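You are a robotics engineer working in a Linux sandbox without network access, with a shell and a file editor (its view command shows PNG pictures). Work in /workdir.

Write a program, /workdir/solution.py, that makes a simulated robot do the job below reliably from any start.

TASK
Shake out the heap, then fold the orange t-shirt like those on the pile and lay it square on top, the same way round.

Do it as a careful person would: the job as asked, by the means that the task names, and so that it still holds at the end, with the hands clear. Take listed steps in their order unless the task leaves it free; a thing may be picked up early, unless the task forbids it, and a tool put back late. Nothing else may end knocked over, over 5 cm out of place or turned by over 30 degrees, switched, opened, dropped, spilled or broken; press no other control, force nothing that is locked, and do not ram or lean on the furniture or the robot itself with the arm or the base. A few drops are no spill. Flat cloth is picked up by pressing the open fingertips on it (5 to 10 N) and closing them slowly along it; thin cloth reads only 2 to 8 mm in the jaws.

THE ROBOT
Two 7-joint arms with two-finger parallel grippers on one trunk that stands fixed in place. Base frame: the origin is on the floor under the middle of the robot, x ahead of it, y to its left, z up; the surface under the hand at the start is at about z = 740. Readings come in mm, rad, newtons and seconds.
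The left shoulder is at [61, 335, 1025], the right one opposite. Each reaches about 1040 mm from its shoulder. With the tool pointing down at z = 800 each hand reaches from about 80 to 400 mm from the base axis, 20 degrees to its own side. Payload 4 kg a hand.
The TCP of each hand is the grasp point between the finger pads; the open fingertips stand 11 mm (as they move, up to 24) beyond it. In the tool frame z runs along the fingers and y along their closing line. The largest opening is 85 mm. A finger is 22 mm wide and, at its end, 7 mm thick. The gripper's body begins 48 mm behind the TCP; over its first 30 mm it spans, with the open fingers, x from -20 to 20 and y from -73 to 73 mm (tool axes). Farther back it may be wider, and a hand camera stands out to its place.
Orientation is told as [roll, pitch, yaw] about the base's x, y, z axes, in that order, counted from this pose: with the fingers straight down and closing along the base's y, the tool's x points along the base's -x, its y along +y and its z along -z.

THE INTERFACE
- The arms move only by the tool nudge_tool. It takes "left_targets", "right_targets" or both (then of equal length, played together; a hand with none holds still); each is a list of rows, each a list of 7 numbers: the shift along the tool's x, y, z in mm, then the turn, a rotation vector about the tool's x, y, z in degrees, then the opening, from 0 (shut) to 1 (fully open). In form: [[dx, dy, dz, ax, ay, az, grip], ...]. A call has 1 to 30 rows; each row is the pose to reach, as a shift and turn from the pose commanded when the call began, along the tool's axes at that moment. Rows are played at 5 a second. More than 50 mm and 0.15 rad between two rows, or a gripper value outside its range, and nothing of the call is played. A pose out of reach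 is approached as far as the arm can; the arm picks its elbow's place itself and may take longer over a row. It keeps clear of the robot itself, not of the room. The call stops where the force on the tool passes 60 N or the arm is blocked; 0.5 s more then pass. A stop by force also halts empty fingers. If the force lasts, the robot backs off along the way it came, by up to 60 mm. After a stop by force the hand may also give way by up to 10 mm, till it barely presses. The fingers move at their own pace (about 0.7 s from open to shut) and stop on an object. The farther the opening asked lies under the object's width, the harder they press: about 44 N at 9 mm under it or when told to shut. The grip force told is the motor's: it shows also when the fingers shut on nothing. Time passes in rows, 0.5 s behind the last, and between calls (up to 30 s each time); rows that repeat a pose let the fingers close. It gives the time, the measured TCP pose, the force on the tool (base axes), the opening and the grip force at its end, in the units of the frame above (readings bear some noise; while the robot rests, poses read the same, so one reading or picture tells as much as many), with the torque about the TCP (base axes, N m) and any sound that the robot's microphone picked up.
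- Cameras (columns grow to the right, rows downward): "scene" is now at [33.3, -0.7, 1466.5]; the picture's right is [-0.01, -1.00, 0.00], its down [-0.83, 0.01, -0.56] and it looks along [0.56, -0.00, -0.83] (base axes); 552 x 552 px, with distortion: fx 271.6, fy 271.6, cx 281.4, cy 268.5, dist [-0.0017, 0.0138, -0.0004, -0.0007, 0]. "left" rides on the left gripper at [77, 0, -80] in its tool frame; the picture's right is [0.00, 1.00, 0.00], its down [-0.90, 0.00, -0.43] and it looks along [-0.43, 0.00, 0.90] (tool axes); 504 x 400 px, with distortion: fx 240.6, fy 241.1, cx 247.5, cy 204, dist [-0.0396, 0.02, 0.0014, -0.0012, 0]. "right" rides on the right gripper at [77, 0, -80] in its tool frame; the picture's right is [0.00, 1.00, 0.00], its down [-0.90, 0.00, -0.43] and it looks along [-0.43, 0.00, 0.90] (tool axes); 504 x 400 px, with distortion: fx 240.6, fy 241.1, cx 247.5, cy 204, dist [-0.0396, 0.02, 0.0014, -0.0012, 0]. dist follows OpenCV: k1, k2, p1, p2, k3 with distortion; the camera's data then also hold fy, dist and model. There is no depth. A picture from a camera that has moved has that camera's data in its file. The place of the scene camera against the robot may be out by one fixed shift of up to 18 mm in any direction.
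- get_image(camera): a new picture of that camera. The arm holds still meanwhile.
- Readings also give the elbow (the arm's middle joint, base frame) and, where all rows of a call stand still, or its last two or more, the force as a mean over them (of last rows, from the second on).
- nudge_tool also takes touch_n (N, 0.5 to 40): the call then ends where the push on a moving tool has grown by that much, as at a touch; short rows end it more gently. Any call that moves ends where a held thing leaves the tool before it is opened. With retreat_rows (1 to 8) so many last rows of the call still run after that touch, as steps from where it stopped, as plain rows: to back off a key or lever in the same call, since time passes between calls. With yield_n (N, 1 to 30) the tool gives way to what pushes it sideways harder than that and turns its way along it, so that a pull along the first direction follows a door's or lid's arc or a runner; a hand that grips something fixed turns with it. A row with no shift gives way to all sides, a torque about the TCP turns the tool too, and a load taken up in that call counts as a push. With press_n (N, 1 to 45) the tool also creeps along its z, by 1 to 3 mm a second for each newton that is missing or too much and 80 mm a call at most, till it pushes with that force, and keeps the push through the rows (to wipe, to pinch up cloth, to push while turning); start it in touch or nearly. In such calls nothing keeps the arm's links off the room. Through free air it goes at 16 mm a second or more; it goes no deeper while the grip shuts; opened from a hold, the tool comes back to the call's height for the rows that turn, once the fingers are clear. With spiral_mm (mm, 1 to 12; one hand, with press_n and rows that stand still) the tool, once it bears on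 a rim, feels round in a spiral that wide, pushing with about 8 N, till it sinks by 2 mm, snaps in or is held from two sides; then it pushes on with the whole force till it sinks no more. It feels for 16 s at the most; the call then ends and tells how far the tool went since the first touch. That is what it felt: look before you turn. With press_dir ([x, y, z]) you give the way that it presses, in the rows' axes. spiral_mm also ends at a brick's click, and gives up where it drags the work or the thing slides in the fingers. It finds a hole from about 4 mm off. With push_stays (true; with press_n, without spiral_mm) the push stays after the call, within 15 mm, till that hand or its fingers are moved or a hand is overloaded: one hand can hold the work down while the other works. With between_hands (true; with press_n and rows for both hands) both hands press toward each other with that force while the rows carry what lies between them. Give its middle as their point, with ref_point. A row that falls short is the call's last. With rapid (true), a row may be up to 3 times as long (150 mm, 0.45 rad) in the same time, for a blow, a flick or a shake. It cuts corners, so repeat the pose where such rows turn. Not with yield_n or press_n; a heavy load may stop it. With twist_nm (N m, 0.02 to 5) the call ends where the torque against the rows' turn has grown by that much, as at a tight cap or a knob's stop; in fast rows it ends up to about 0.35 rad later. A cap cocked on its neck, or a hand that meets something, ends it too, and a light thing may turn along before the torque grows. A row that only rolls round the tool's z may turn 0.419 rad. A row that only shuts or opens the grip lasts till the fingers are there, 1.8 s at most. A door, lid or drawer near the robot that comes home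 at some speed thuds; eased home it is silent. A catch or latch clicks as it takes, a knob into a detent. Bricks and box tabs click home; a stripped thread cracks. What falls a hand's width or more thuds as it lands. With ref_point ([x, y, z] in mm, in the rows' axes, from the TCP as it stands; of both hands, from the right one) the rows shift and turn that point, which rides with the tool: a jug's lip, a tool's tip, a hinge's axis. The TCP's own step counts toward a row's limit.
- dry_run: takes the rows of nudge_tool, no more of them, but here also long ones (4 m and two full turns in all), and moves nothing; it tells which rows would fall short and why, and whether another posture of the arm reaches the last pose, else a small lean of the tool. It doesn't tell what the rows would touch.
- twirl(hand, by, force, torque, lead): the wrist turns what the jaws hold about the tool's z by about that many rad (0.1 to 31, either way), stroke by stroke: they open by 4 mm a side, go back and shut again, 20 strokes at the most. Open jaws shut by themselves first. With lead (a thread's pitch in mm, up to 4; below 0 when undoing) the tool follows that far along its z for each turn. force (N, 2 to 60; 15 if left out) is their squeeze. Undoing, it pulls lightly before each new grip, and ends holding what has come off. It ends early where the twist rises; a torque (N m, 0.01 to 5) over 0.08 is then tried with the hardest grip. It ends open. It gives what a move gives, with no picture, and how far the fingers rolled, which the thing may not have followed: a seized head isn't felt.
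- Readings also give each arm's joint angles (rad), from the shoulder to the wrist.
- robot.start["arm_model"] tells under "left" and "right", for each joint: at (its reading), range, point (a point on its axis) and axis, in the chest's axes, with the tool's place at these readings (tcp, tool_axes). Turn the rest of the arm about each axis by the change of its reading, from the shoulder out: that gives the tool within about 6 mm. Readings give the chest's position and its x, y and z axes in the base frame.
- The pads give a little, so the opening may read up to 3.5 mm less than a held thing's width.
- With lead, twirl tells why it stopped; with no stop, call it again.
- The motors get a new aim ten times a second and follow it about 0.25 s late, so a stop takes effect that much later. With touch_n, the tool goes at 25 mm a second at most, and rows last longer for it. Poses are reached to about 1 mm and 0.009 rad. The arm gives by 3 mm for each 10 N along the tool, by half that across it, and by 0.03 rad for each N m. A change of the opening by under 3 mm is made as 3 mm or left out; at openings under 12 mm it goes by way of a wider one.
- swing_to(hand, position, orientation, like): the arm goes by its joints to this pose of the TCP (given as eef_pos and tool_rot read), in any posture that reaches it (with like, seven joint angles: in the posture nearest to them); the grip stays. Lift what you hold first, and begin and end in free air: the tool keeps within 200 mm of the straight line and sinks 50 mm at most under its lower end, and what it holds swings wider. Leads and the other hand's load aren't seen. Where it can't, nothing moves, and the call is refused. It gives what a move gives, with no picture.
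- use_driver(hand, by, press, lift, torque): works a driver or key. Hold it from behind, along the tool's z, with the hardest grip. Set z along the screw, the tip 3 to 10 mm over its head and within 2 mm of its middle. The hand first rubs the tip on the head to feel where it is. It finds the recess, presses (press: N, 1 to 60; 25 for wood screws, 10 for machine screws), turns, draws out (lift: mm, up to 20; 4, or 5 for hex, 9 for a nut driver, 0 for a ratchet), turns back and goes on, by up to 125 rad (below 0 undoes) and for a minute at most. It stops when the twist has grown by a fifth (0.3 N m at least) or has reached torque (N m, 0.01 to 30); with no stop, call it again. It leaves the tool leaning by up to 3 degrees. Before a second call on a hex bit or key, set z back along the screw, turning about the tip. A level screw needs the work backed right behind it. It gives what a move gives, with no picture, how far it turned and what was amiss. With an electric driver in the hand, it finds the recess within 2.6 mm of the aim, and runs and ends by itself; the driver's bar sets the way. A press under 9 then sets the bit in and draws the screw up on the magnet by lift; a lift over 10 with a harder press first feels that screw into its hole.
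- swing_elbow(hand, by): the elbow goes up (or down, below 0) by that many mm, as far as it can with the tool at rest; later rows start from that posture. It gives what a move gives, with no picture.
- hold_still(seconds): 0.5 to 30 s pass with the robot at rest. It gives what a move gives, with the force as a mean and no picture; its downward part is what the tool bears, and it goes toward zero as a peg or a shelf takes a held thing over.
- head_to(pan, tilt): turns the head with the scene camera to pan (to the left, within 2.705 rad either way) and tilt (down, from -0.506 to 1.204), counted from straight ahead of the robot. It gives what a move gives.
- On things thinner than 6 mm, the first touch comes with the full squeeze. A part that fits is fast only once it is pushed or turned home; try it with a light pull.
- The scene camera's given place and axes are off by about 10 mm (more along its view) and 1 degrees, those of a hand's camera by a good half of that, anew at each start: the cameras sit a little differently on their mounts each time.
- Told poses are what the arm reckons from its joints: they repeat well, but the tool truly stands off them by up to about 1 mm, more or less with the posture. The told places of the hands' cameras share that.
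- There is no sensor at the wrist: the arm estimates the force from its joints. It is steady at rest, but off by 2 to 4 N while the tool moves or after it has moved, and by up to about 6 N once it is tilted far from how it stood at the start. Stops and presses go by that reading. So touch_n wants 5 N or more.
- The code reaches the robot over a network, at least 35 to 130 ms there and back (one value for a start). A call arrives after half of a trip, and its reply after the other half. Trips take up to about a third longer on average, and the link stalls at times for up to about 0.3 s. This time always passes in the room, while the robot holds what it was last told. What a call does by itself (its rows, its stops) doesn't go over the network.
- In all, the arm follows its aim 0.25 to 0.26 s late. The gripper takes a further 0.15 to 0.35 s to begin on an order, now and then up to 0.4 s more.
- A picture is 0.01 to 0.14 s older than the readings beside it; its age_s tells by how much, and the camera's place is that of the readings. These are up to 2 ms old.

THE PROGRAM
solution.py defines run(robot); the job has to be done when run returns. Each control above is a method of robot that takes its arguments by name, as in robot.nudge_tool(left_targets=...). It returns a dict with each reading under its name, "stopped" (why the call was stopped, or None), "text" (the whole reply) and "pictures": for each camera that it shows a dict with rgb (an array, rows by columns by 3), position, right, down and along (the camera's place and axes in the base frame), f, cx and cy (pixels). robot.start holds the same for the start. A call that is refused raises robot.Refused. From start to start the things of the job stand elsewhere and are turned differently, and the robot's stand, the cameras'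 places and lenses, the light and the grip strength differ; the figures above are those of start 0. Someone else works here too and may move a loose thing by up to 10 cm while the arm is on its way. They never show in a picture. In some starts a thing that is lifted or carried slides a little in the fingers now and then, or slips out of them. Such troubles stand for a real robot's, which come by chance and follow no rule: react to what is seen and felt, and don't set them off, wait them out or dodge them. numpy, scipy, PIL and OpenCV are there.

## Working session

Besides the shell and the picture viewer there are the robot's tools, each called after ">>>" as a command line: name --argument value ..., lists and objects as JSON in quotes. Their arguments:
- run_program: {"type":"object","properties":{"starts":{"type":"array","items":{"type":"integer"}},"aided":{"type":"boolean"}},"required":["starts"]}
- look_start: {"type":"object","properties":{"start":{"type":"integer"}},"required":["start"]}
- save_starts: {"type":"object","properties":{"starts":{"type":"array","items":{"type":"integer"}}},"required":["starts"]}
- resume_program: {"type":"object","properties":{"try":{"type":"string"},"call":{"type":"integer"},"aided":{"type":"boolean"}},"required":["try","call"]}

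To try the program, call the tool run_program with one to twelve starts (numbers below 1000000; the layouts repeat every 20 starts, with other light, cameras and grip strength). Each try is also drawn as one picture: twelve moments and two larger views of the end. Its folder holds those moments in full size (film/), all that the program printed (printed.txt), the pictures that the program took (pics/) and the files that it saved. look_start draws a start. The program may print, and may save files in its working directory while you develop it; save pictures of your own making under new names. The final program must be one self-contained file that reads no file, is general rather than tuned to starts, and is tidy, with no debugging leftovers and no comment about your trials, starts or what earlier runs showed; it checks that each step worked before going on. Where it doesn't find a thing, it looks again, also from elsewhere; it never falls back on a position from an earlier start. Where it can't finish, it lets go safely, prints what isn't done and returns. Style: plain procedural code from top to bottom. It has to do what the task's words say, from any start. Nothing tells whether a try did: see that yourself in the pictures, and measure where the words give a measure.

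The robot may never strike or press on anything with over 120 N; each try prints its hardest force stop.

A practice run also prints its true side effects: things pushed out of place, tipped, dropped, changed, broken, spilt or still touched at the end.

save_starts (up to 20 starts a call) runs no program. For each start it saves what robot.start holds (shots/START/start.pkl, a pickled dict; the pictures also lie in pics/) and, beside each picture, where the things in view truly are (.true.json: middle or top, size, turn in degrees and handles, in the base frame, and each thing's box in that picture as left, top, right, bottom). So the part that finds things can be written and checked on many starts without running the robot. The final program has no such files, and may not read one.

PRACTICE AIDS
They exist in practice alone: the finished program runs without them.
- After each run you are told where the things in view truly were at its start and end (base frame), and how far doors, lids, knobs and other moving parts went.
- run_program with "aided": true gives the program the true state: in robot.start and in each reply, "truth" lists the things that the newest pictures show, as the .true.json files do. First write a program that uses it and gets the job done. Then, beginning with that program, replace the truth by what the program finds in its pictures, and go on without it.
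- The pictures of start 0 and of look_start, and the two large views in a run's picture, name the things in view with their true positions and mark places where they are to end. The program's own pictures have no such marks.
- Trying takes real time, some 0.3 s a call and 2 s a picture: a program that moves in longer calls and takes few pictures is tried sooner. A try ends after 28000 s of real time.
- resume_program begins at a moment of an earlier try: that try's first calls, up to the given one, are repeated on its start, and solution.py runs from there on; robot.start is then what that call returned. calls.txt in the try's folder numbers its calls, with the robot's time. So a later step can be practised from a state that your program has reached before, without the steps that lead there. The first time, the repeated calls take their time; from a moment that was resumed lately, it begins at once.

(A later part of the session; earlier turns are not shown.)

View /workdir/w/m0.png

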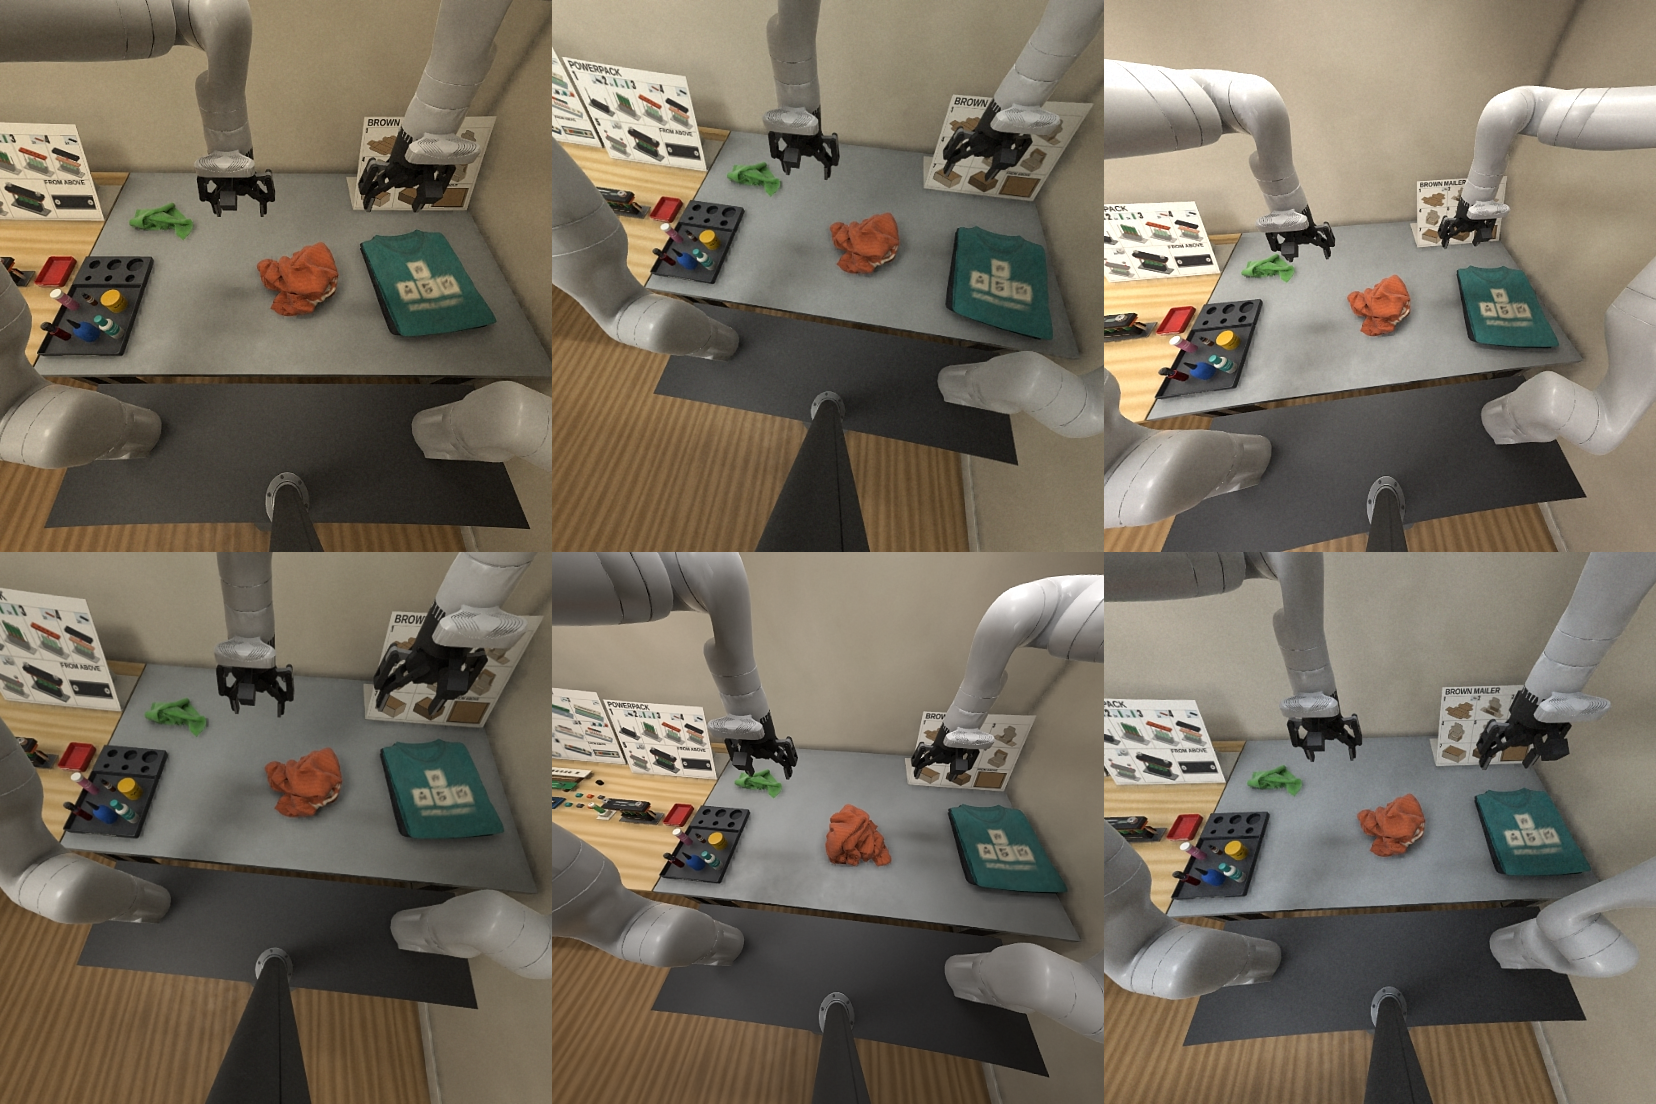

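View /workdir/w/m1.png

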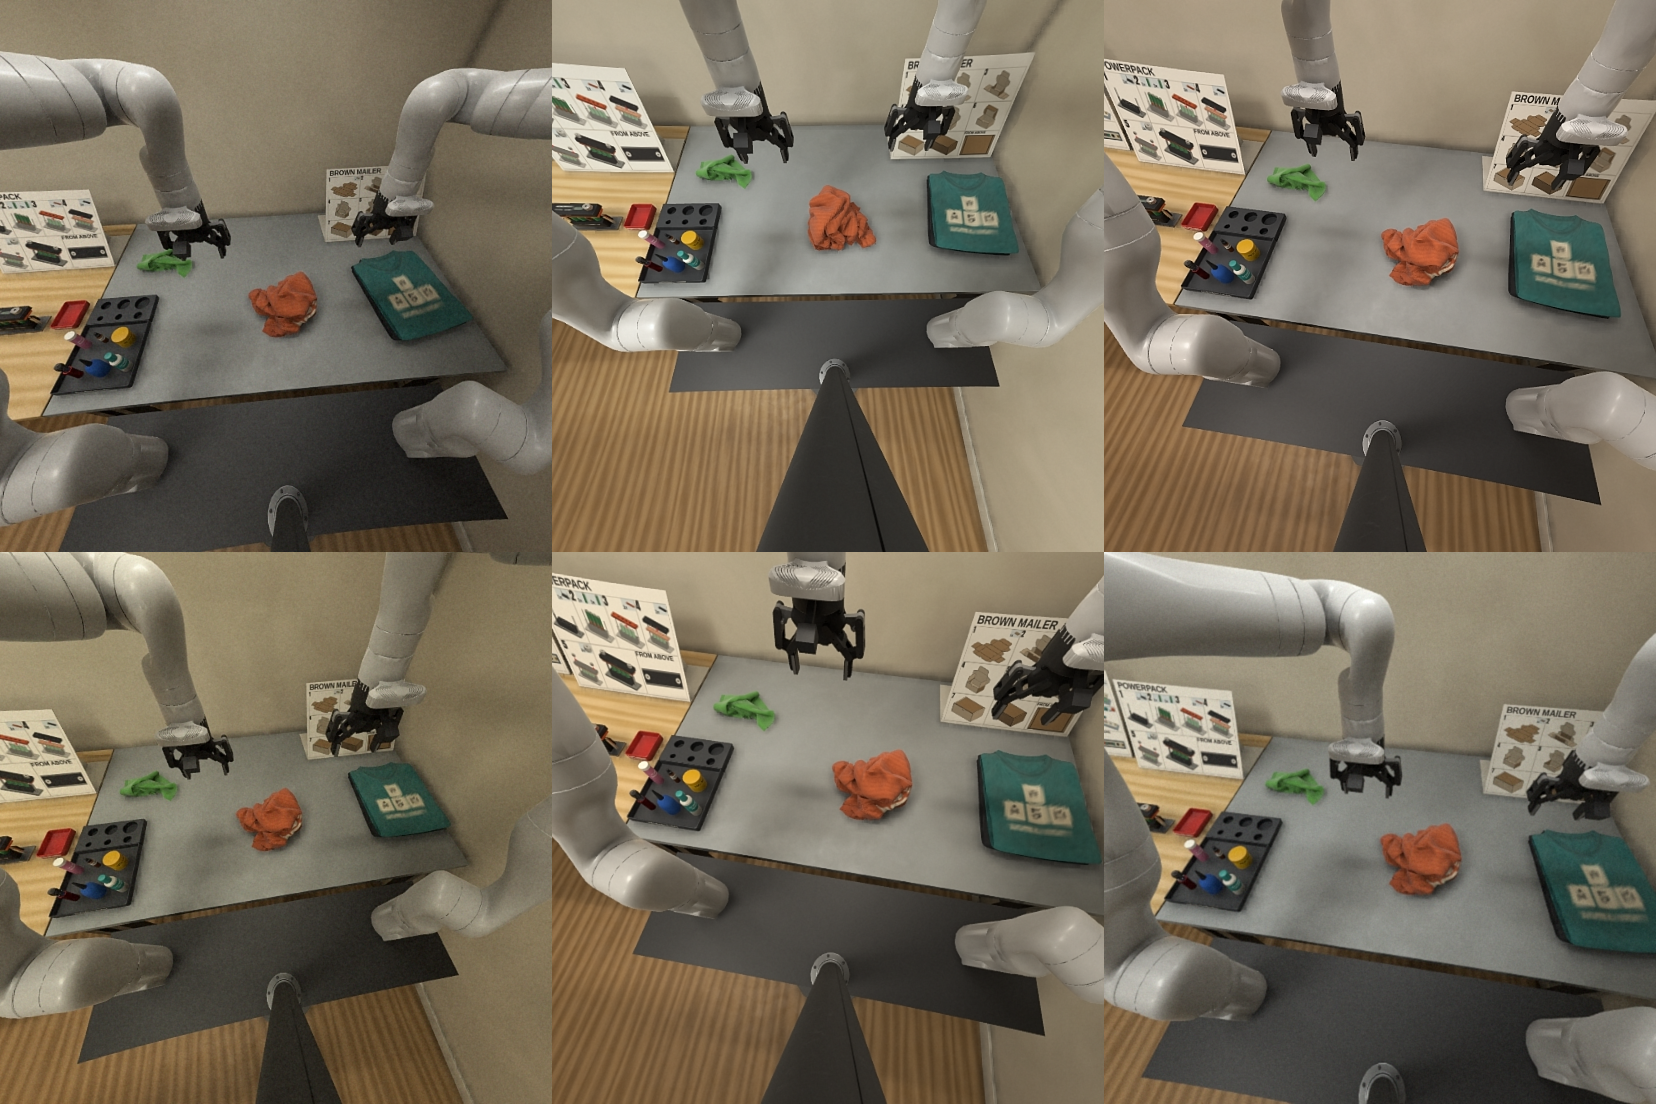

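View /workdir/w/m2.png

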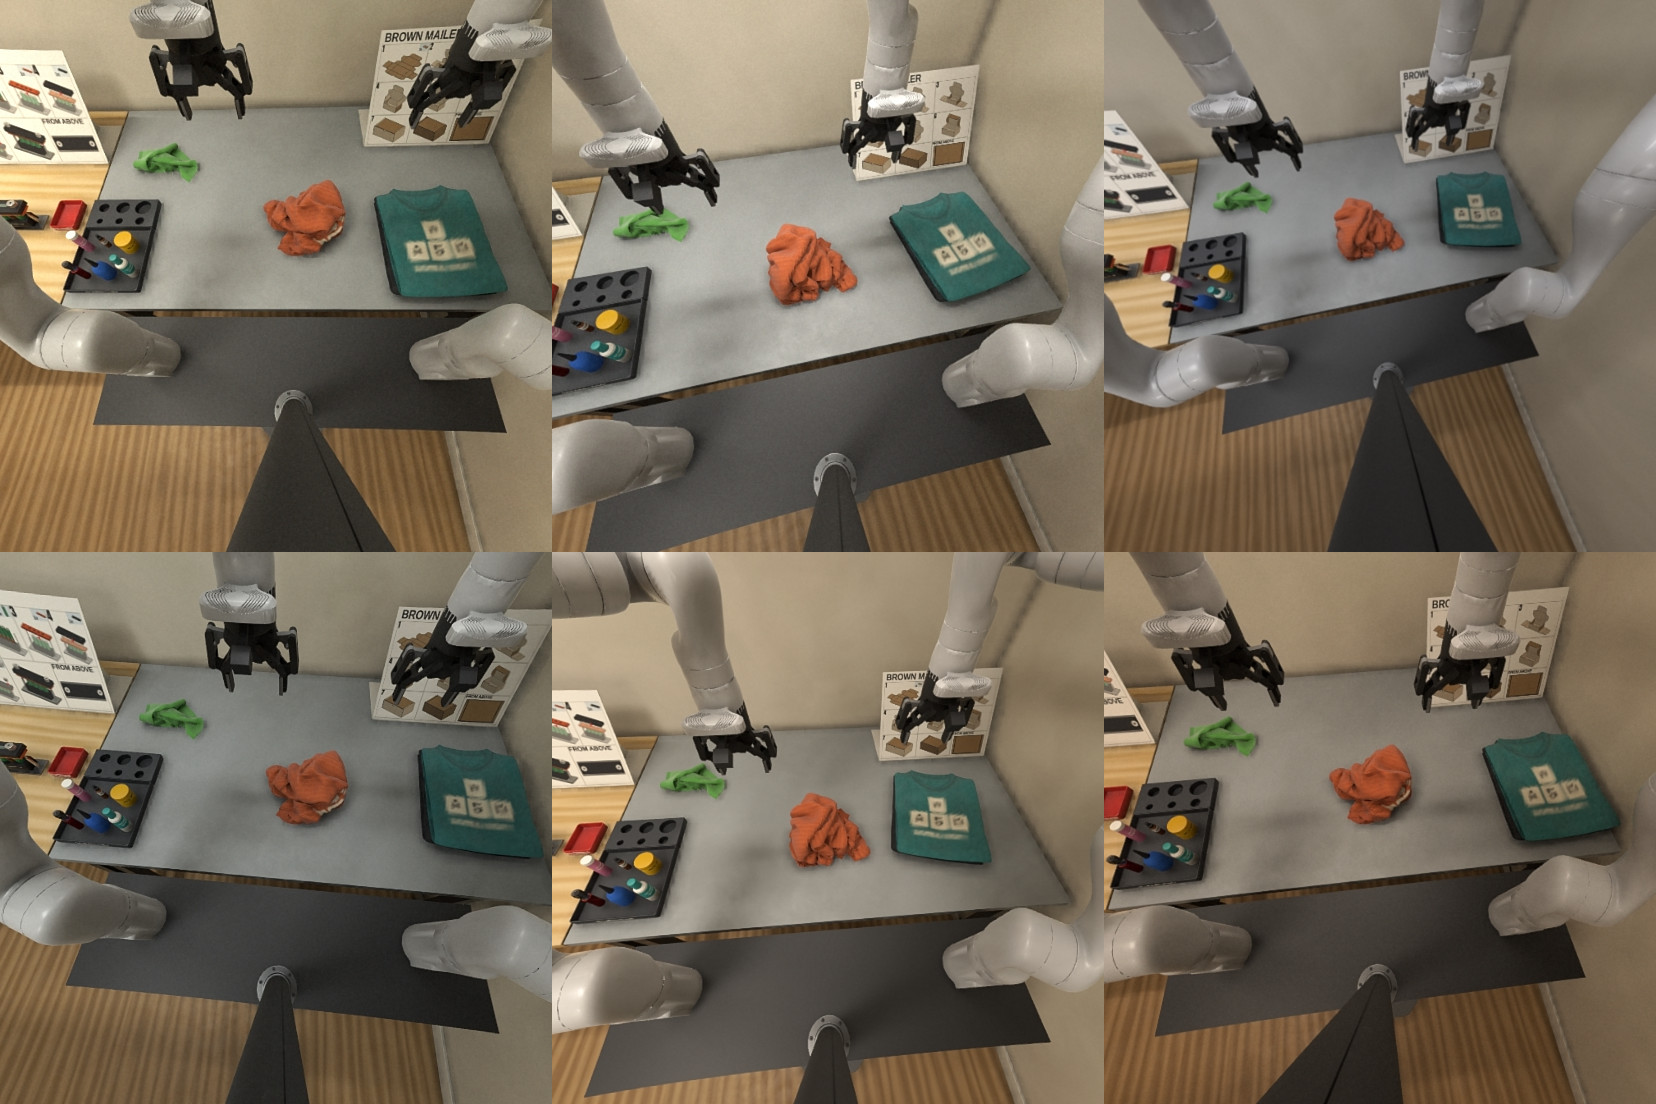

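>>> look_start --start 4

```text
time_s: 0.0
left_eef_pos: [407.9, 213.2, 1102.8]
left_tool_rot: [0.0, -0.003, 0.002]
left_contact_force: [0.0, 0.0, 0.0]
left_moment: [0.0, 0.0, 0.0]
left_opening: 85.3
left_grasp_force: 0.0
left_joint angles: [0.08, 0.14, -0.283, 1.532, 0.04, 1.473, 2.775]
left_elbow: [117.1, 330.9, 1441.9]
right_eef_pos: [500.6, -212.8, 1046.5]
right_tool_rot: [0.002, 0.0, 0.0]
right_contact_force: [0.0, 0.0, 0.0]
right_moment: [0.0, 0.0, 0.0]
right_opening: 85.3
right_grasp_force: 0.1
right_joint angles: [-0.325, 0.525, -0.972, 1.389, 0.428, 1.449, 2.506]
right_elbow: [252.9, -403.0, 1391.9]
chest position: [-0.1, 0.1, 1024.8]
chest axes: [[1.0, 0.0, 0.0], [0.0, 1.0, 0.0], [0.0, 0.0, 1.0]]
head pan, tilt: [0.117, 0.967]
pictures: runs/002_start4/pics/000_scene.png, runs/002_start4/pics/000_right.png, runs/002_start4/pics/000_left.png
```

```bash
cd /workdir; cat > w/cam.py <<'E'
import numpy as np, cv2, json, pickle
def project(p, P):
    P=np.asarray(P,float); d=P-np.asarray(p['position'])
    x=d@np.asarray(p['right']); y=d@np.asarray(p['down']); z=d@np.asarray(p['along'])
    z=np.where(z>1,z,np.nan)
    x=x/z;y=y/z;k1,k2,p1,p2,k3=p['dist'];r2=x*x+y*y
    s=1+k1*r2+k2*r2*r2+k3*r2**3
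    xd=x*s+2*p1*x*y+p2*(r2+2*x*x); yd=y*s+p1*(r2+2*y*y)+2*p2*x*y
    return np.stack([p['f']*xd+p['cx'],p['fy']*yd+p['cy']],-1)
def top(p,z=740,x0=100,x1=1000,y0=-850,y1=750,res=2):
    xs=np.arange(x1,x0,-res); ys=np.arange(y1,y0,-res)
    X,Y=np.meshgrid(xs,ys,indexing='ij')
    uv=np.nan_to_num(project(p,np.stack([X,Y,X*0+z],-1)),nan=-1).astype(np.float32)
    return cv2.remap(p['rgb'],uv[...,0],uv[...,1],cv2.INTER_CUBIC)
def grid(im,x0=100,x1=1000,y0=-850,y1=750,res=2,step=100):
    im=im.copy()
    for x in range(int(np.ceil(x0/step))*step,int(x1)+1,step):
        r=int((x1-x)/res); cv2.line(im,(0,r),(8,r),(255,255,0),1); cv2.putText(im,str(x),(10,r+4),0,0.35,(255,255,0),1)
        for y in range(int(np.ceil(y0/step))*step,int(y1)+1,step):
            cv2.circle(im,(int((y1-y)/res),r),1,(255,255,0),-1)
    for y in range(int(np.ceil(y0/step))*step,int(y1)+1,step):
        c=int((y1-y)/res); cv2.putText(im,str(y),(c-12,im.shape[0]-4),0,0.35,(255,255,0),1)
    return im
def load(path):
    p=json.load(open(path[:-4]+'.json')); p['rgb']=cv2.imread(path)[...,::-1].copy()
    for k in ('position','right','down','along','dist'): p[k]=np.array(p[k],float)
    return p
def save(path,im): cv2.imwrite(path,im[...,::-1])
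E
cd w; python3 -c "
from cam import *
ims=[]
for i in (0,4,12,13):
    d=pickle.load(open(f'../shots/{i}/start.pkl','rb'))
    ims.append(grid(top(d['pictures']['scene'])))
save('t.png',np.vstack([np.hstack(ims[:2]),np.hstack(ims[2:])]))
for i in range(20):
    d=pickle.load(open(f'../shots/{i}/start.pkl','rb'))
    print(i,d['left_eef_pos'],d['right_eef_pos'],d['head pan, tilt'],d['pictures']['scene']['position'],d['pictures']['scene']['f'],d['pictures']['scene']['rgb'].shape,d['pictures']['left']['f'],d['pictures']['left']['rgb'].shape,d['chest position'])
"
```

```text
0 [448.7, 101.6, 1050.0] [415.5, -197.7, 1097.9] [-0.009, 0.981] [ 3.3300e+01 -7.0000e-01  1.4665e+03] 271.6 (552, 552, 3) 240.6 (400, 504, 3) [-0.0, -0.2, 1024.6]
1 [441.0, 132.1, 1054.5] [490.0, -236.4, 1062.0] [0.176, 1.127] [  18.1   13.3 1454.3] 229.6 (552, 552, 3) 240.6 (400, 504, 3) [0.1, 0.0, 1025.1]
2 [436.4, 144.8, 1077.5] [465.7, -279.5, 1048.9] [-0.134, 0.86] [  42.4  -13.3 1477.8] 211.3 (552, 552, 3) 240.6 (400, 504, 3) [-0.0, -0.0, 1024.8]
3 [452.3, 84.1, 1037.1] [416.5, -195.7, 1102.6] [0.094, 1.11] [  20.7    7.2 1455.6] 247.5 (552, 552, 3) 240.6 (400, 504, 3) [-0.0, 0.1, 1024.7]
4 [407.9, 213.2, 1102.8] [500.6, -212.8, 1046.5] [0.117, 0.967] [  33.8   10.6 1467.6] 211.0 (552, 552, 3) 240.6 (400, 504, 3) [-0.1, 0.1, 1024.8]
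5 [445.9, 111.8, 1095.9] [378.2, -262.4, 1122.0] [-0.042, 0.986] [  32.7   -3.7 1465.9] 224.0 (552, 552, 3) 240.6 (400, 504, 3) [-0.0, -0.0, 1024.7]
6 [430.4, 161.6, 1068.3] [462.8, -285.3, 1041.2] [-0.101, 0.866] [  42.2  -10.  1477.2] 229.8 (552, 552, 3) 240.6 (400, 504, 3) [0.1, -0.1, 1024.8]
7 [432.4, 155.8, 1057.0] [503.8, -202.6, 1024.0] [-0.028, 1.201] [  11.9   -1.8 1449.1] 216.7 (552, 552, 3) 240.6 (400, 504, 3) [0.1, -0.1, 1024.8]
8 [505.5, 199.4, 1052.1] [485.1, -245.1, 1051.0] [0.14, 1.065] [  24.8   11.4 1459.3] 257.9 (552, 552, 3) 240.6 (400, 504, 3) [-0.1, 0.1, 1024.8]
9 [444.5, 118.2, 1046.3] [394.8, -235.3, 1114.2] [-0.171, 1.009] [  29.5  -14.8 1463.9] 218.6 (552, 552, 3) 240.6 (400, 504, 3) [0.0, -0.1, 1024.8]
10 [448.5, 102.1, 1121.2] [462.2, -286.8, 1064.1] [0.155, 1.133] [  18.    11.6 1454. ] 264.7 (552, 552, 3) 240.6 (400, 504, 3) [0.0, 0.1, 1024.9]
11 [446.7, 109.6, 1036.8] [455.3, -297.5, 1025.0] [0.15, 0.909] [  38.3   14.2 1473. ] 272.0 (552, 552, 3) 240.6 (400, 504, 3) [0.1, 0.2, 1024.5]
12 [437.6, 140.3, 1124.8] [466.7, -278.6, 1074.2] [0.023, 1.155] [  16.5    1.7 1452.2] 267.5 (552, 552, 3) 240.6 (400, 504, 3) [0.1, -0.0, 1024.9]
13 [425.5, 174.5, 1080.0] [504.0, -202.7, 1049.1] [-0.197, 1.031] [  27.   -16.5 1462. ] 280.8 (552, 552, 3) 240.6 (400, 504, 3) [-0.0, -0.1, 1024.7]
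14 [433.8, 152.4, 1094.5] [490.5, -234.9, 1050.2] [-0.206, 1.168] [  13.7  -14.5 1451.4] 214.2 (552, 552, 3) 240.6 (400, 504, 3) [-0.1, -0.0, 1024.8]
15 [452.6, 83.6, 1094.5] [490.7, -232.8, 1060.2] [0.075, 1.115] [  20.4    5.7 1455.2] 260.5 (552, 552, 3) 240.6 (400, 504, 3) [0.1, -0.0, 1024.9]
16 [436.8, 143.6, 1061.2] [480.1, -253.8, 1081.4] [-0.072, 0.962] [  34.8   -6.5 1468.2] 263.9 (552, 552, 3) 240.6 (400, 504, 3) [-0.0, -0.1, 1024.8]
17 [427.4, 168.4, 1112.7] [415.7, -197.2, 1080.8] [-0.129, 1.127] [  18.8   -9.7 1454.4] 285.3 (552, 552, 3) 240.6 (400, 504, 3) [-0.0, 0.1, 1024.7]
18 [428.5, 166.5, 1119.8] [481.7, -251.3, 1058.5] [0.208, 0.836] [  42.9   20.9 1480.2] 212.5 (552, 552, 3) 240.6 (400, 504, 3) [-0.2, 0.2, 1024.9]
19 [439.8, 133.5, 1113.8] [468.8, -276.6, 1064.9] [-0.176, 1.018] [  28.7  -15.1 1463.3] 214.6 (552, 552, 3) 240.6 (400, 504, 3) [0.0, 0.0, 1024.7]
```

View /workdir/w/t.png

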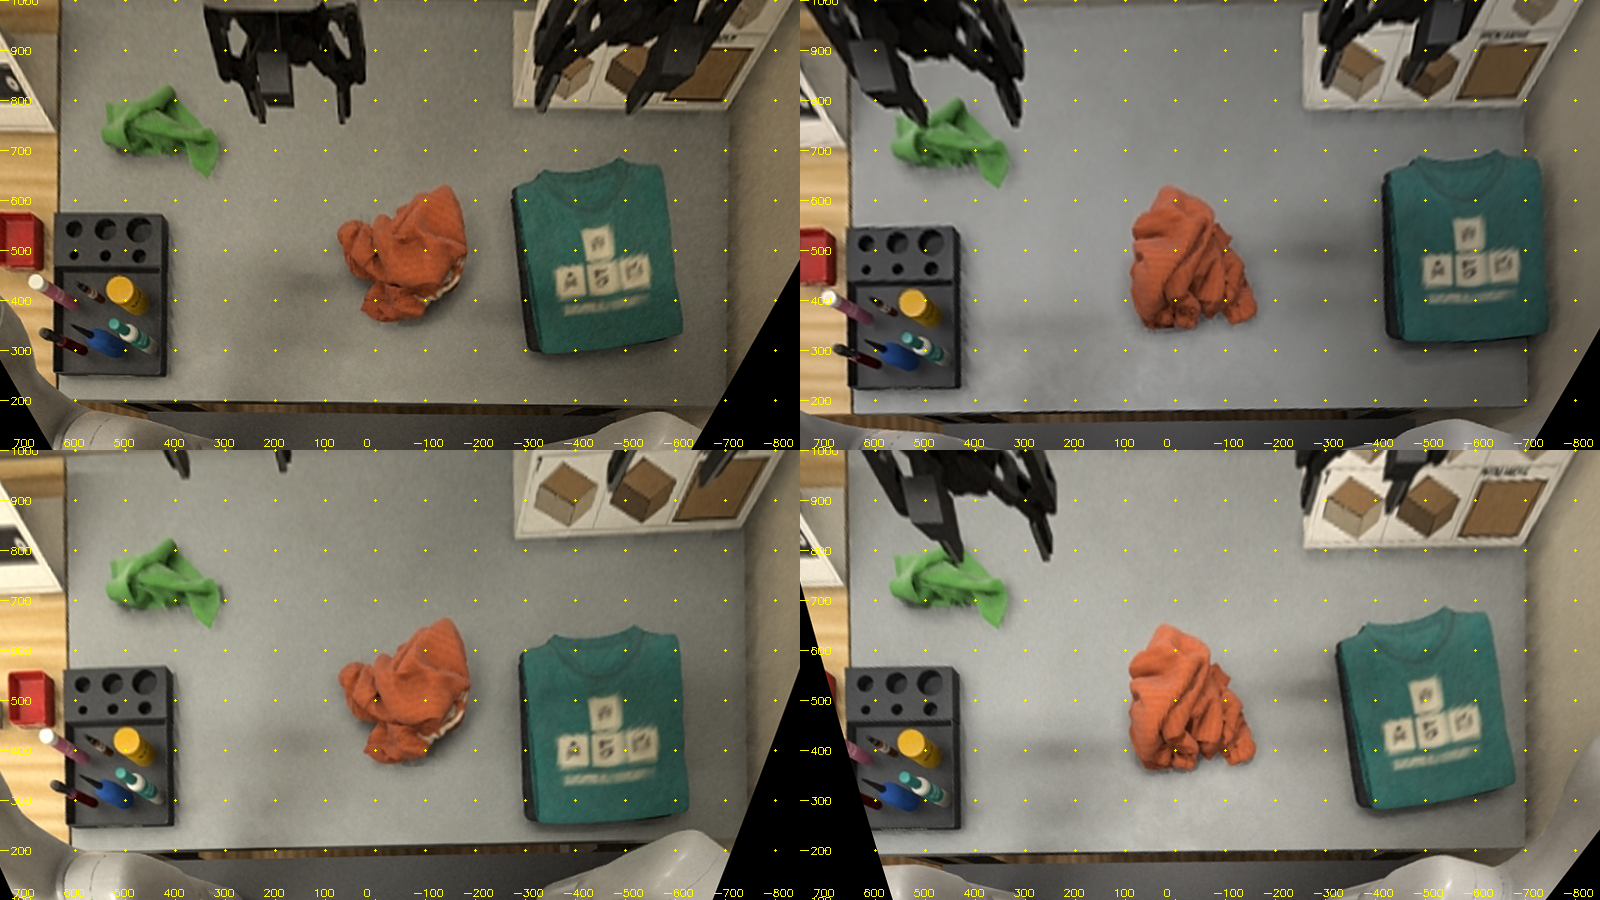

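```bash
cd /workdir; ls -R runs | head -30; cd w; python3 -c "
from cam import *
a=cv2.imread('../runs/002_start4/pics/000_scene.png')
cv2.imwrite('t.png',cv2.resize(a,None,fx=2,fy=2,interpolation=cv2.INTER_CUBIC))
ims=[]
for i in (0,4,1,7):
    ims.append(np.hstack([cv2.imread(f'../shots/{i}/pics/000_{c}.png') for c in ('left','right')]))
cv2.imwrite('t2.png',np.vstack([np.hstack(ims[:2]),np.hstack(ims[2:])]))
"
```

```text
runs:
002_start4

runs/002_start4:
pics

runs/002_start4/pics:
000_left.json
000_left.png
000_right.json
000_right.png
000_scene.json
000_scene.png
```

View /workdir/w/t.png

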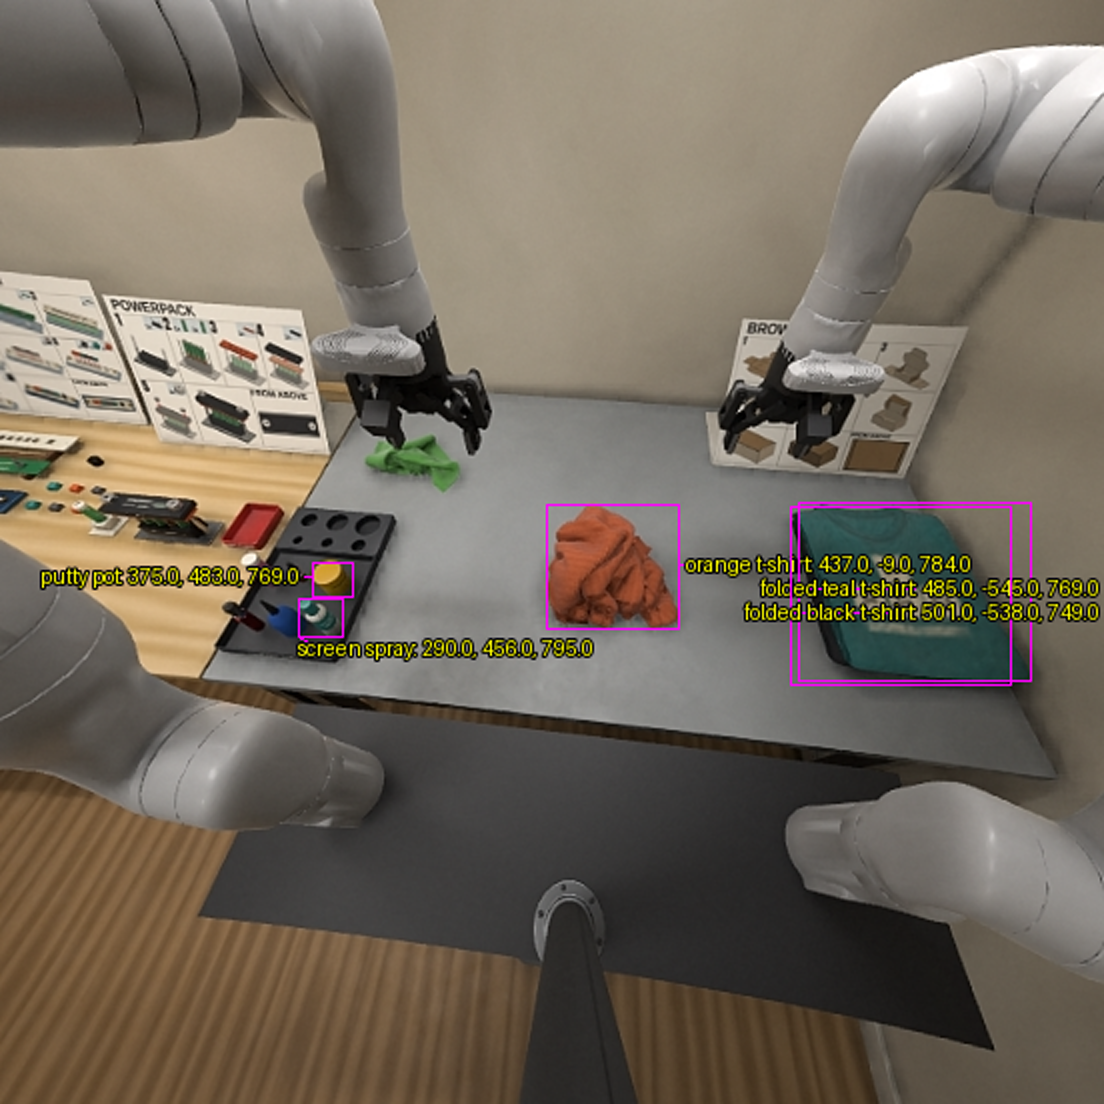

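View /workdir/w/t2.png

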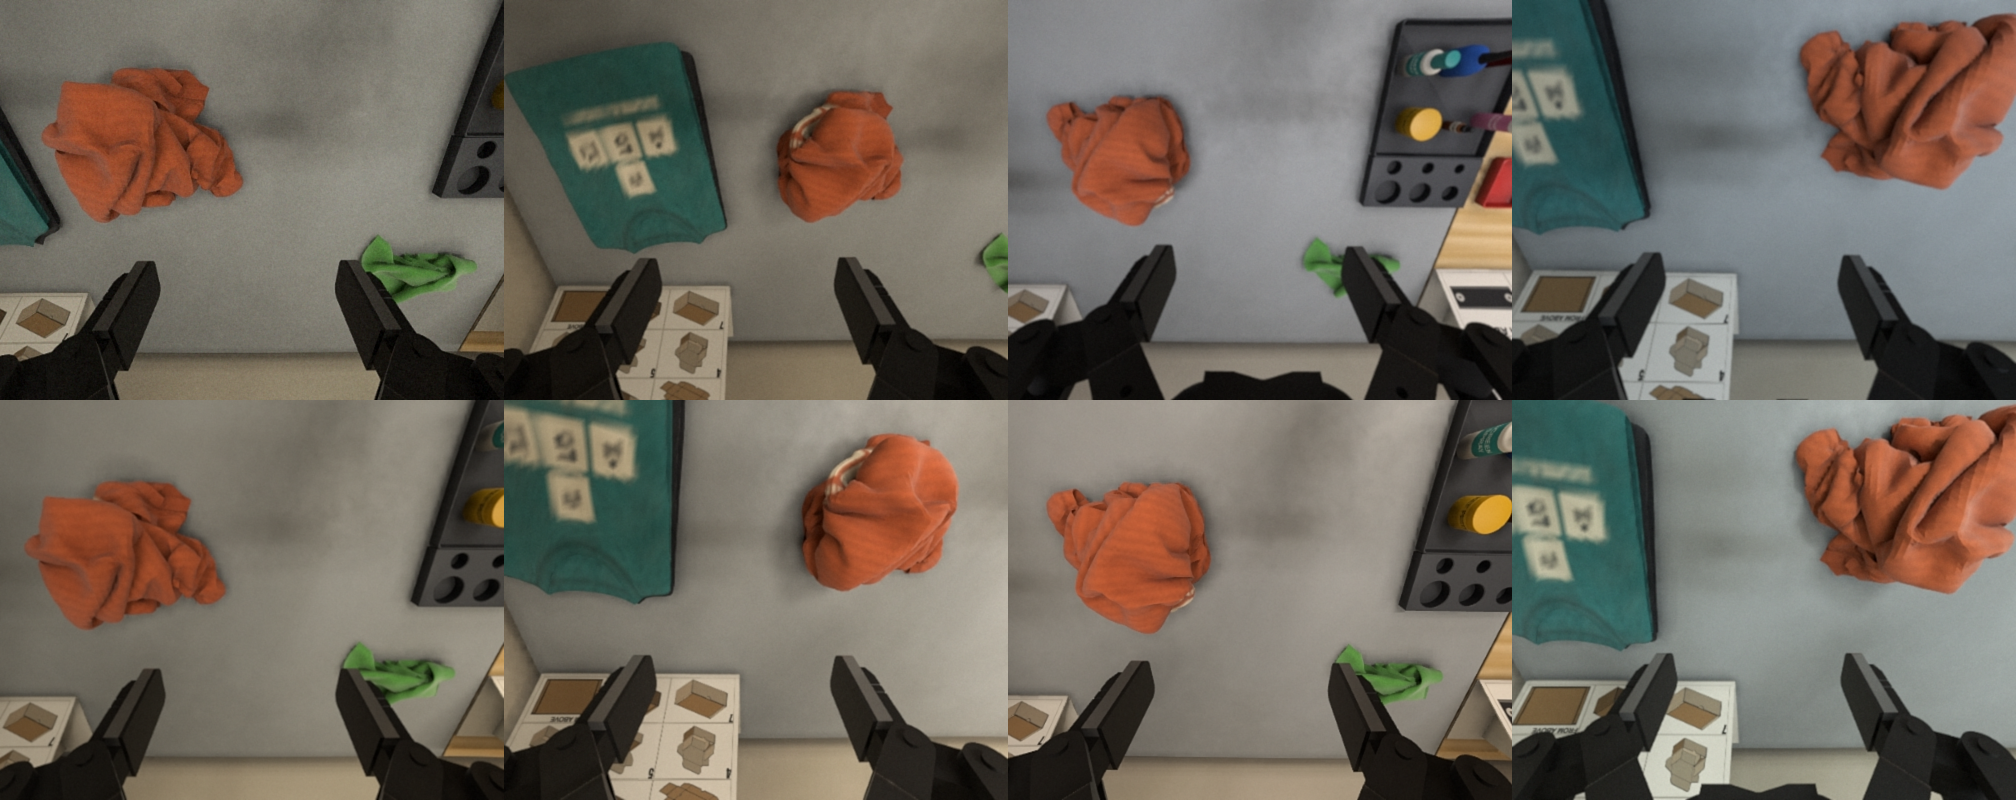

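```bash
cd /workdir/w; cat > kin.py <<'E'
import numpy as np, pickle
from scipy.spatial.transform import Rotation as Rot
from scipy.optimize import least_squares
D=pickle.load(open('/workdir/shots/0/start.pkl','rb'))
AM=D['arm_model']; CH=np.array([0,0,1024.8])
R0=np.diag([-1.,1,-1])
def fk(h,q):
    m=AM[h]; R=np.eye(3); t=np.zeros(3); pts=[]
    for i in range(7):
        p=np.array(m['point'][i]); a=np.array(m['axis'][i]); a/=np.linalg.norm(a)
        pts.append(R@p+t+CH)
        Ri=Rot.from_rotvec(a*(q[i]-m['at'][i])).as_matrix()
        t=t+R@(p-Ri@p); R=R@Ri
    return R@np.array(m['tcp'])+t+CH, R@np.array(m['tool_axes']).T, np.array(pts)
def ik(h,p,R,q0=None,w=0.002):
    m=AM[h]; lo,hi=np.array(m['range']).T
    q0=np.array(m['at']) if q0 is None else np.clip(q0,lo+1e-3,hi-1e-3)
    def f(q):
        P,RR,_=fk(h,q)
        return np.r_[(P-p)/300,Rot.from_matrix(RR@R.T).as_rotvec(),w*(q-q0)]
    s=least_squares(f,q0,bounds=(lo,hi))
    P,RR,pts=fk(h,s.x)
    return s.x,np.linalg.norm(P-p),np.linalg.norm(Rot.from_matrix(RR@R.T).as_rotvec()),pts
def rpy(r,p,y): return Rot.from_euler('xyz',[r,p,y],degrees=True).as_matrix()@R0
E
python3 -c "
from kin import *
np.set_printoptions(precision=2,suppress=True)
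for name,p,R in [('down1400',[450,50,1400],rpy(0,0,0)),('down1300',[450,50,1300],rpy(0,0,0)),('fwd1700',[550,50,1700],rpy(0,-90,0)),('fwd1600',[550,50,1600],rpy(0,-90,0)),('in1700',[450,50,1700],rpy(-90,0,0)),('in1750',[400,50,1750],rpy(0,-90,-45)),('up1800',[450,50,1800],rpy(0,-110,-35)),('far',[800,200,750],rpy(0,0,0)),('far',[750,200,750],rpy(0,0,0)),('far',[900,200,750],rpy(0,-30,0)),('near',[220,200,750],rpy(0,0,0)),('near',[220,0,750],rpy(0,0,0)),('pile',[300,-400,780],rpy(0,0,0)),('pile',[650,-400,780],rpy(0,0,0)),('pile',[650,-400,780],rpy(-45,0,0))]:
    q,e,a,pts=ik('left',np.array(p,float),R)
    print(name,p,q,round(e,1),round(a,3),pts[3],R[:,2])
"
```

```text
down1400 [450, 50, 1400] [ 0.62  0.34 -0.01  0.49  0.    2.04  2.52] 72.2 0.261 [ 179.08  252.31 1420.87] [ 0.  0. -1.]
down1300 [450, 50, 1300] [ 0.62  0.42 -0.01  0.57  0.    2.04  2.52] 29.6 0.107 [ 203.19  235.03 1408.93] [ 0.  0. -1.]
fwd1700 [550, 50, 1700] [ 1.07  0.45  1.88  0.03 -0.78  1.31  2.77] 8.8 0.029 [ 161.55  172.29 1401.75] [ 1.  0. -0.]
fwd1600 [550, 50, 1600] [ 0.66  0.17 -0.48  0.88  1.4   1.15  2.16] 0.0 0.0 [ 119.16  291.72 1439.7 ] [ 1.  0. -0.]
in1700 [450, 50, 1700] [-0.02  0.51  1.47  0.03 -3.05  1.54  2.08] 21.8 0.075 [ 269.27  344.79 1389.77] [ 0. -1. -0.]
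in1750 [400, 50, 1750] [ 3.05 -0.24  0.92  0.27  1.39  1.34  3.05] 4.0 0.014 [ 156.39  330.51 1434.52] [ 0.71 -0.71 -0.  ]
up1800 [450, 50, 1800] [-0.45  0.04 -1.19  0.64  0.2   0.57  3.05] 0.0 0.0 [  67.42  343.89 1445.44] [ 0.77 -0.54  0.34]
far [800, 200, 750] [ 0.21  1.51  1.65  0.03 -1.65  1.61  2.97] 8.1 0.028 [ 473.97  256.17 1044.81] [ 0.  0. -1.]
far [750, 200, 750] [ 0.1   1.29 -0.37  0.59  0.37  1.3   2.84] 0.0 0.0 [ 462.62  296.9  1142.57] [ 0.  0. -1.]
far [900, 200, 750] [ 0.11  1.32 -0.27  0.64  0.5   0.71  2.72] 0.0 0.0 [ 465.39  289.44 1130.05] [ 0.5   0.   -0.87]
near [220, 200, 750] [-0.13  1.34 -1.5   2.53  1.45  1.33  0.77] 12.6 0.043 [ 463.08  395.07 1127.22] [ 0.  0. -1.]
near [220, 0, 750] [ 1.02  0.68 -0.13  2.13  0.24  0.35  1.79] 0.0 0.0 [ 201.8   109.2  1353.76] [ 0.  0. -1.]
pile [300, -400, 780] [ 1.29  1.48  2.    0.03 -2.    1.62  1.88] 17.3 0.06 [ 190.24  -68.93 1058.91] [ 0.  0. -1.]
pile [650, -400, 780] [ 0.93  1.51  2.31  0.03 -2.31  1.32  2.24] 102.1 0.337 [ 324.36    2.87 1045.03] [ 0.  0. -1.]
pile [650, -400, 780] [ 0.75  1.63 -3.05  0.03  2.42  0.97  2.57] 26.1 0.074 [378.25  55.37 999.18] [ 0.   -0.71 -0.71]
```

```bash
cd /workdir/w; cat > lib0.py <<'E'
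import time
import numpy as np, cv2
from scipy.spatial.transform import Rotation as Rot, Slerp
np.set_printoptions(precision=1, suppress=True, linewidth=200)
DOWN = np.diag([-1.0, 1.0, -1.0])
HANDS = ("left", "right")
S = {}

def rpy(r=0, p=0, y=0):
    return Rot.from_euler("xyz", [r, p, y], degrees=True).as_matrix() @ DOWN

def measured(h):
    r = S["last"]
    return np.array(r[h + "_eef_pos"], float), Rot.from_euler("xyz", r[h + "_tool_rot"]).as_matrix() @ DOWN

def begin(robot):
    S.update(robot=robot, last=robot.start, t0=time.time())
    S["grip"] = {h: (1.0 if robot.start[h + "_opening"] > 80 else 0.0 if robot.start[h + "_grasp_force"] > 5 else robot.start[h + "_opening"] / 85) for h in HANDS}

def note(r, what=""):
    if "left_eef_pos" in r:
        S["last"] = r
    s = f"[{r.get('time_s')}] {what} stop={r.get('stopped')}"
    for h in HANDS:
        if h + "_eef_pos" in r:
            s += f" | {h[0]} {r[h+'_eef_pos']} F{r[h+'_contact_force']} o{r[h+'_opening']} g{r[h+'_grasp_force']}"
    print(s, flush=True)
    return r

def play(paths, **kw):
    """paths: hand -> list of (pos, R, grip)"""
    n = len(next(iter(paths.values())))
    for i in range(0, n, 30):
        args = {}
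        for h, path in paths.items():
            p0, R0 = measured(h)
            args[h + "_targets"] = [[*map(float, R0.T @ (p - p0)), *map(float, Rot.from_matrix(R0.T @ R).as_rotvec(degrees=True)), float(g)] for p, R, g in path[i:i + 30]]
            S["grip"][h] = path[i:i + 30][-1][2]
        r = note(S["robot"].nudge_tool(**args, **kw), "nudge")
        if r["stopped"]:
            break
    return r

def move(left=None, right=None, step=45, turn=0.13, hold=0, **kw):
    """each: list of waypoints (pos or None, R or None, grip or None)"""
    goals = {h: (g if isinstance(g, list) else [g]) for h, g in (("left", left), ("right", right)) if g is not None}
    cur = {h: (*measured(h), S["grip"][h]) for h in goals}
    paths = {h: [] for h in goals}
    for k in range(len(next(iter(goals.values())))):
        nxt = {}
        n = 1
        for h in goals:
            w = tuple(goals[h][k]) + (None,) * 2
            nxt[h] = tuple(cur[h][i] if w[i] is None else (np.array(w[i], float) if i < 2 else w[i]) for i in range(3))
            n = max(n, np.linalg.norm(nxt[h][0] - cur[h][0]) / step, Rot.from_matrix(cur[h][1].T @ nxt[h][1]).magnitude() / turn)
        n = int(np.ceil(n))
        for h in goals:
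            rv = Rot.from_matrix(cur[h][1].T @ nxt[h][1]).as_rotvec()
            for i in range(1, n + 1):
                t = i / n
                paths[h].append((cur[h][0] + t * (nxt[h][0] - cur[h][0]), cur[h][1] @ Rot.from_rotvec(t * rv).as_matrix(), cur[h][2] + t * (nxt[h][2] - cur[h][2])))
        cur = nxt
    for h in goals:
        paths[h] += [paths[h][-1]] * hold
    return play(paths, **kw)

def grip(g, hands=HANDS, n=1, **kw):
    args = {}
    for h in hands:
        g0 = S["grip"][h]
        args[h + "_targets"] = [[0, 0, 0, 0, 0, 0, g0 + (g - g0) * (i + 1) / n] for i in range(n)]
        S["grip"][h] = g
    return note(S["robot"].nudge_tool(**args, **kw), "grip")

def shot(cam):
    r = S["robot"].get_image(camera=cam)
    for t in r.get("truth") or []:
        if isinstance(t, dict) and "orange" in t["name"]:
            print("   truth", t)
    return r["pictures"][cam]

def head(pan, tilt):
    return note(S["robot"].head_to(pan=pan, tilt=tilt), "head")
E
cat > e1.py <<'E'
def run(robot):
    begin(robot)
    print(robot.start.get("truth"))
    r = move(left=([430, -70, 950], rpy(), 1), right=([420, -400, 1100], rpy(), 1))
    print(r["text"]); print(r.keys(), r["pictures"].keys())
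    r = move(left=([430, -70, 820], rpy(), 1))
    grip(0, ["left"])
    move(left=([430, 0, 1200], rpy(), 0))
    shot("scene")
    move(left=([500, 50, 1650], rpy(0,-90,-30), 0))
    r = head(0, 0.4)
    print(r["text"], r["pictures"].keys())
    shot("scene")
    r = note(robot.hold_still(seconds=2))
    shot("scene")
    print("real", time.time() - S["t0"])
E
cat > mk <<'E'
#!/bin/bash
cd /workdir/w; cat "$@" > ../solution.py; python3 -m py_compile ../solution.py && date
E
chmod +x mk; ./mk lib0.py e1.py
```

```text
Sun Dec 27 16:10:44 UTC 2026
```

>>> run_program --starts '[0]' --aided true

```text
start 0: the program ran to its end; ended at 17 s after 10 calls; force stops 0; side effects: games tee is still touched; picture: runs/003_start0/film.png
truly, at the start (base frame, mm): orange t-shirt middle [453.0, -55.0, 784.0], its own corners (two of the hem, then the upper outer ends) [[547.0, -47.0, 743.0], [443.0, -73.0, 742.0], [534.0, 71.0, 752.0], [522.0, -114.0, 741.0]], the middle of its top edge [344.0, -23.0, 744.0], 12% lying open; folded teal t-shirt middle [468.0, -407.0, 769.0], turned -81.0 degrees; folded black t-shirt middle [481.0, -391.0, 749.0], turned -84.0 degrees
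truly, at the end (base frame, mm): orange t-shirt middle [558.0, 20.0, 1511.0], its own corners (two of the hem, then the upper outer ends) [[609.0, 1.0, 1404.0], [571.0, -26.0, 1459.0], [586.0, 74.0, 1381.0], [606.0, -34.0, 1332.0]], the middle of its top edge [518.0, -8.0, 1349.0], 8% lying open; folded teal t-shirt middle [468.0, -407.0, 769.0], turned -81.0 degrees; folded black t-shirt middle [481.0, -391.0, 749.0], turned -84.0 degrees
-0.7] o85.1 g0.1
[7.5] grip stop=None | l [430.0, -70.8, 819.9] F[0.3, 0.9, 2.3] o7.3 g38.2 | r [419.5, -399.9, 1099.9] F[0.9, 1.6, -0.8] o85.1 g0.1
[9.8] nudge stop=None | l [430.2, 2.4, 1199.5] F[0.5, 2.3, 0.1] o7.3 g38.5 | r [419.5, -399.9, 1099.9] F[0.8, 1.5, -1.0] o85.1 g0.1
   truth {'name': 'orange t-shirt', 'centre': [437.0, 3.0, 1017.0], 'corners': [[361.0, -66.0, 868.0], [520.0, -56.0, 841.0], [549.0, 33.0, 934.0], [376.0, 86.0, 919.0]], 'top_z': 1217.0, 'own_corners': [[485.0, 22.0, 885.0], [448.0, -6.0, 948.0], [402.0, 66.0, 903.0], [520.0, -38.0, 812.0]], 'lies_open': 0.09, 'neck': [382.0, -68.0, 867.0]}
[13.1] nudge stop=None | l [501.6, 51.3, 1649.7] F[1.3, 1.2, -0.8] o7.3 g37.1 | r [419.5, -399.9, 1099.9] F[0.9, 0.9, -0.8] o85.1 g0.0
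[14.6] head stop=None | l [501.5, 51.1, 1649.4] F[1.1, 0.6, -1.1] o7.3 g36.9 | r [419.5, -399.9, 1099.9] F[1.0, 0.9, -0.8] o85.1 g0.0
time_s: 14.6
left_eef_pos: [501.5, 51.1, 1649.4]
left_tool_rot: [-0.719, -1.567, 0.199]
left_contact_force: [1.1, 0.6, -1.1]
left_moment: [0.08, 0.15, -0.09]
left_opening: 7.3
left_grasp_force: 36.9
left_joint angles: [0.225, -0.052, -0.34, 0.906, 0.068, 0.719, 3.07]
left_elbow: [38.0, 341.1, 1445.0]
right_eef_pos: [419.5, -399.9, 1099.9]
right_tool_rot: [0.004, -0.002, 0.0]
right_contact_force: [1.0, 0.9, -0.8]
right_moment: [-0.26, 0.12, 0.23]
right_opening: 85.1
right_grasp_force: 0.0
right_joint angles: [-1.101, 0.316, -1.223, 1.524, 0.295, 1.508, 3.018]
right_elbow: [107.9, -446.0, 1426.1]
chest position: [-0.0, -0.2, 1024.6]
chest axes: [[1.0, 0.0, 0.0], [0.0, 1.0, 0.0], [0.0, 0.0, 1.0]]
head pan, tilt: [0.0, 0.398] dict_keys([])
   truth {'name': 'orange t-shirt', 'centre': [558.0, 20.0, 1511.0], 'corners': [[474.0, 52.0, 1627.0], [504.0, -66.0, 1360.0], [654.0, -12.0, 1454.0], [626.0, 96.0, 1443.0]], 'top_z': 1689.0, 'own_corners': [[611.0, 1.0, 1405.0], [572.0, -25.0, 1459.0], [587.0, 74.0, 1381.0], [608.0, -34.0, 1332.0]], 'lies_open': 0.08, 'neck': [520.0, -7.0, 1349.0]}
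[17.3]  stop=None | l [501.5, 51.1, 1649.4] F[1.1, 0.5, -1.0] o7.3 g36.9 | r [419.5, -399.9, 1099.9] F[0.9, 0.9, -0.7] o85.1 g0.1
   truth {'name': 'orange t-shirt', 'centre': [558.0, 20.0, 1511.0], 'corners': [[474.0, 52.0, 1627.0], [503.0, -66.0, 1360.0], [653.0, -12.0, 1454.0], [625.0, 95.0, 1443.0]], 'top_z': 1689.0, 'own_corners': [[609.0, 1.0, 1404.0], [571.0, -26.0, 1459.0], [586.0, 74.0, 1381.0], [606.0, -34.0, 1332.0]], 'lies_open': 0.08, 'neck': [518.0, -8.0, 1349.0]}
real 170.59353184700012
```

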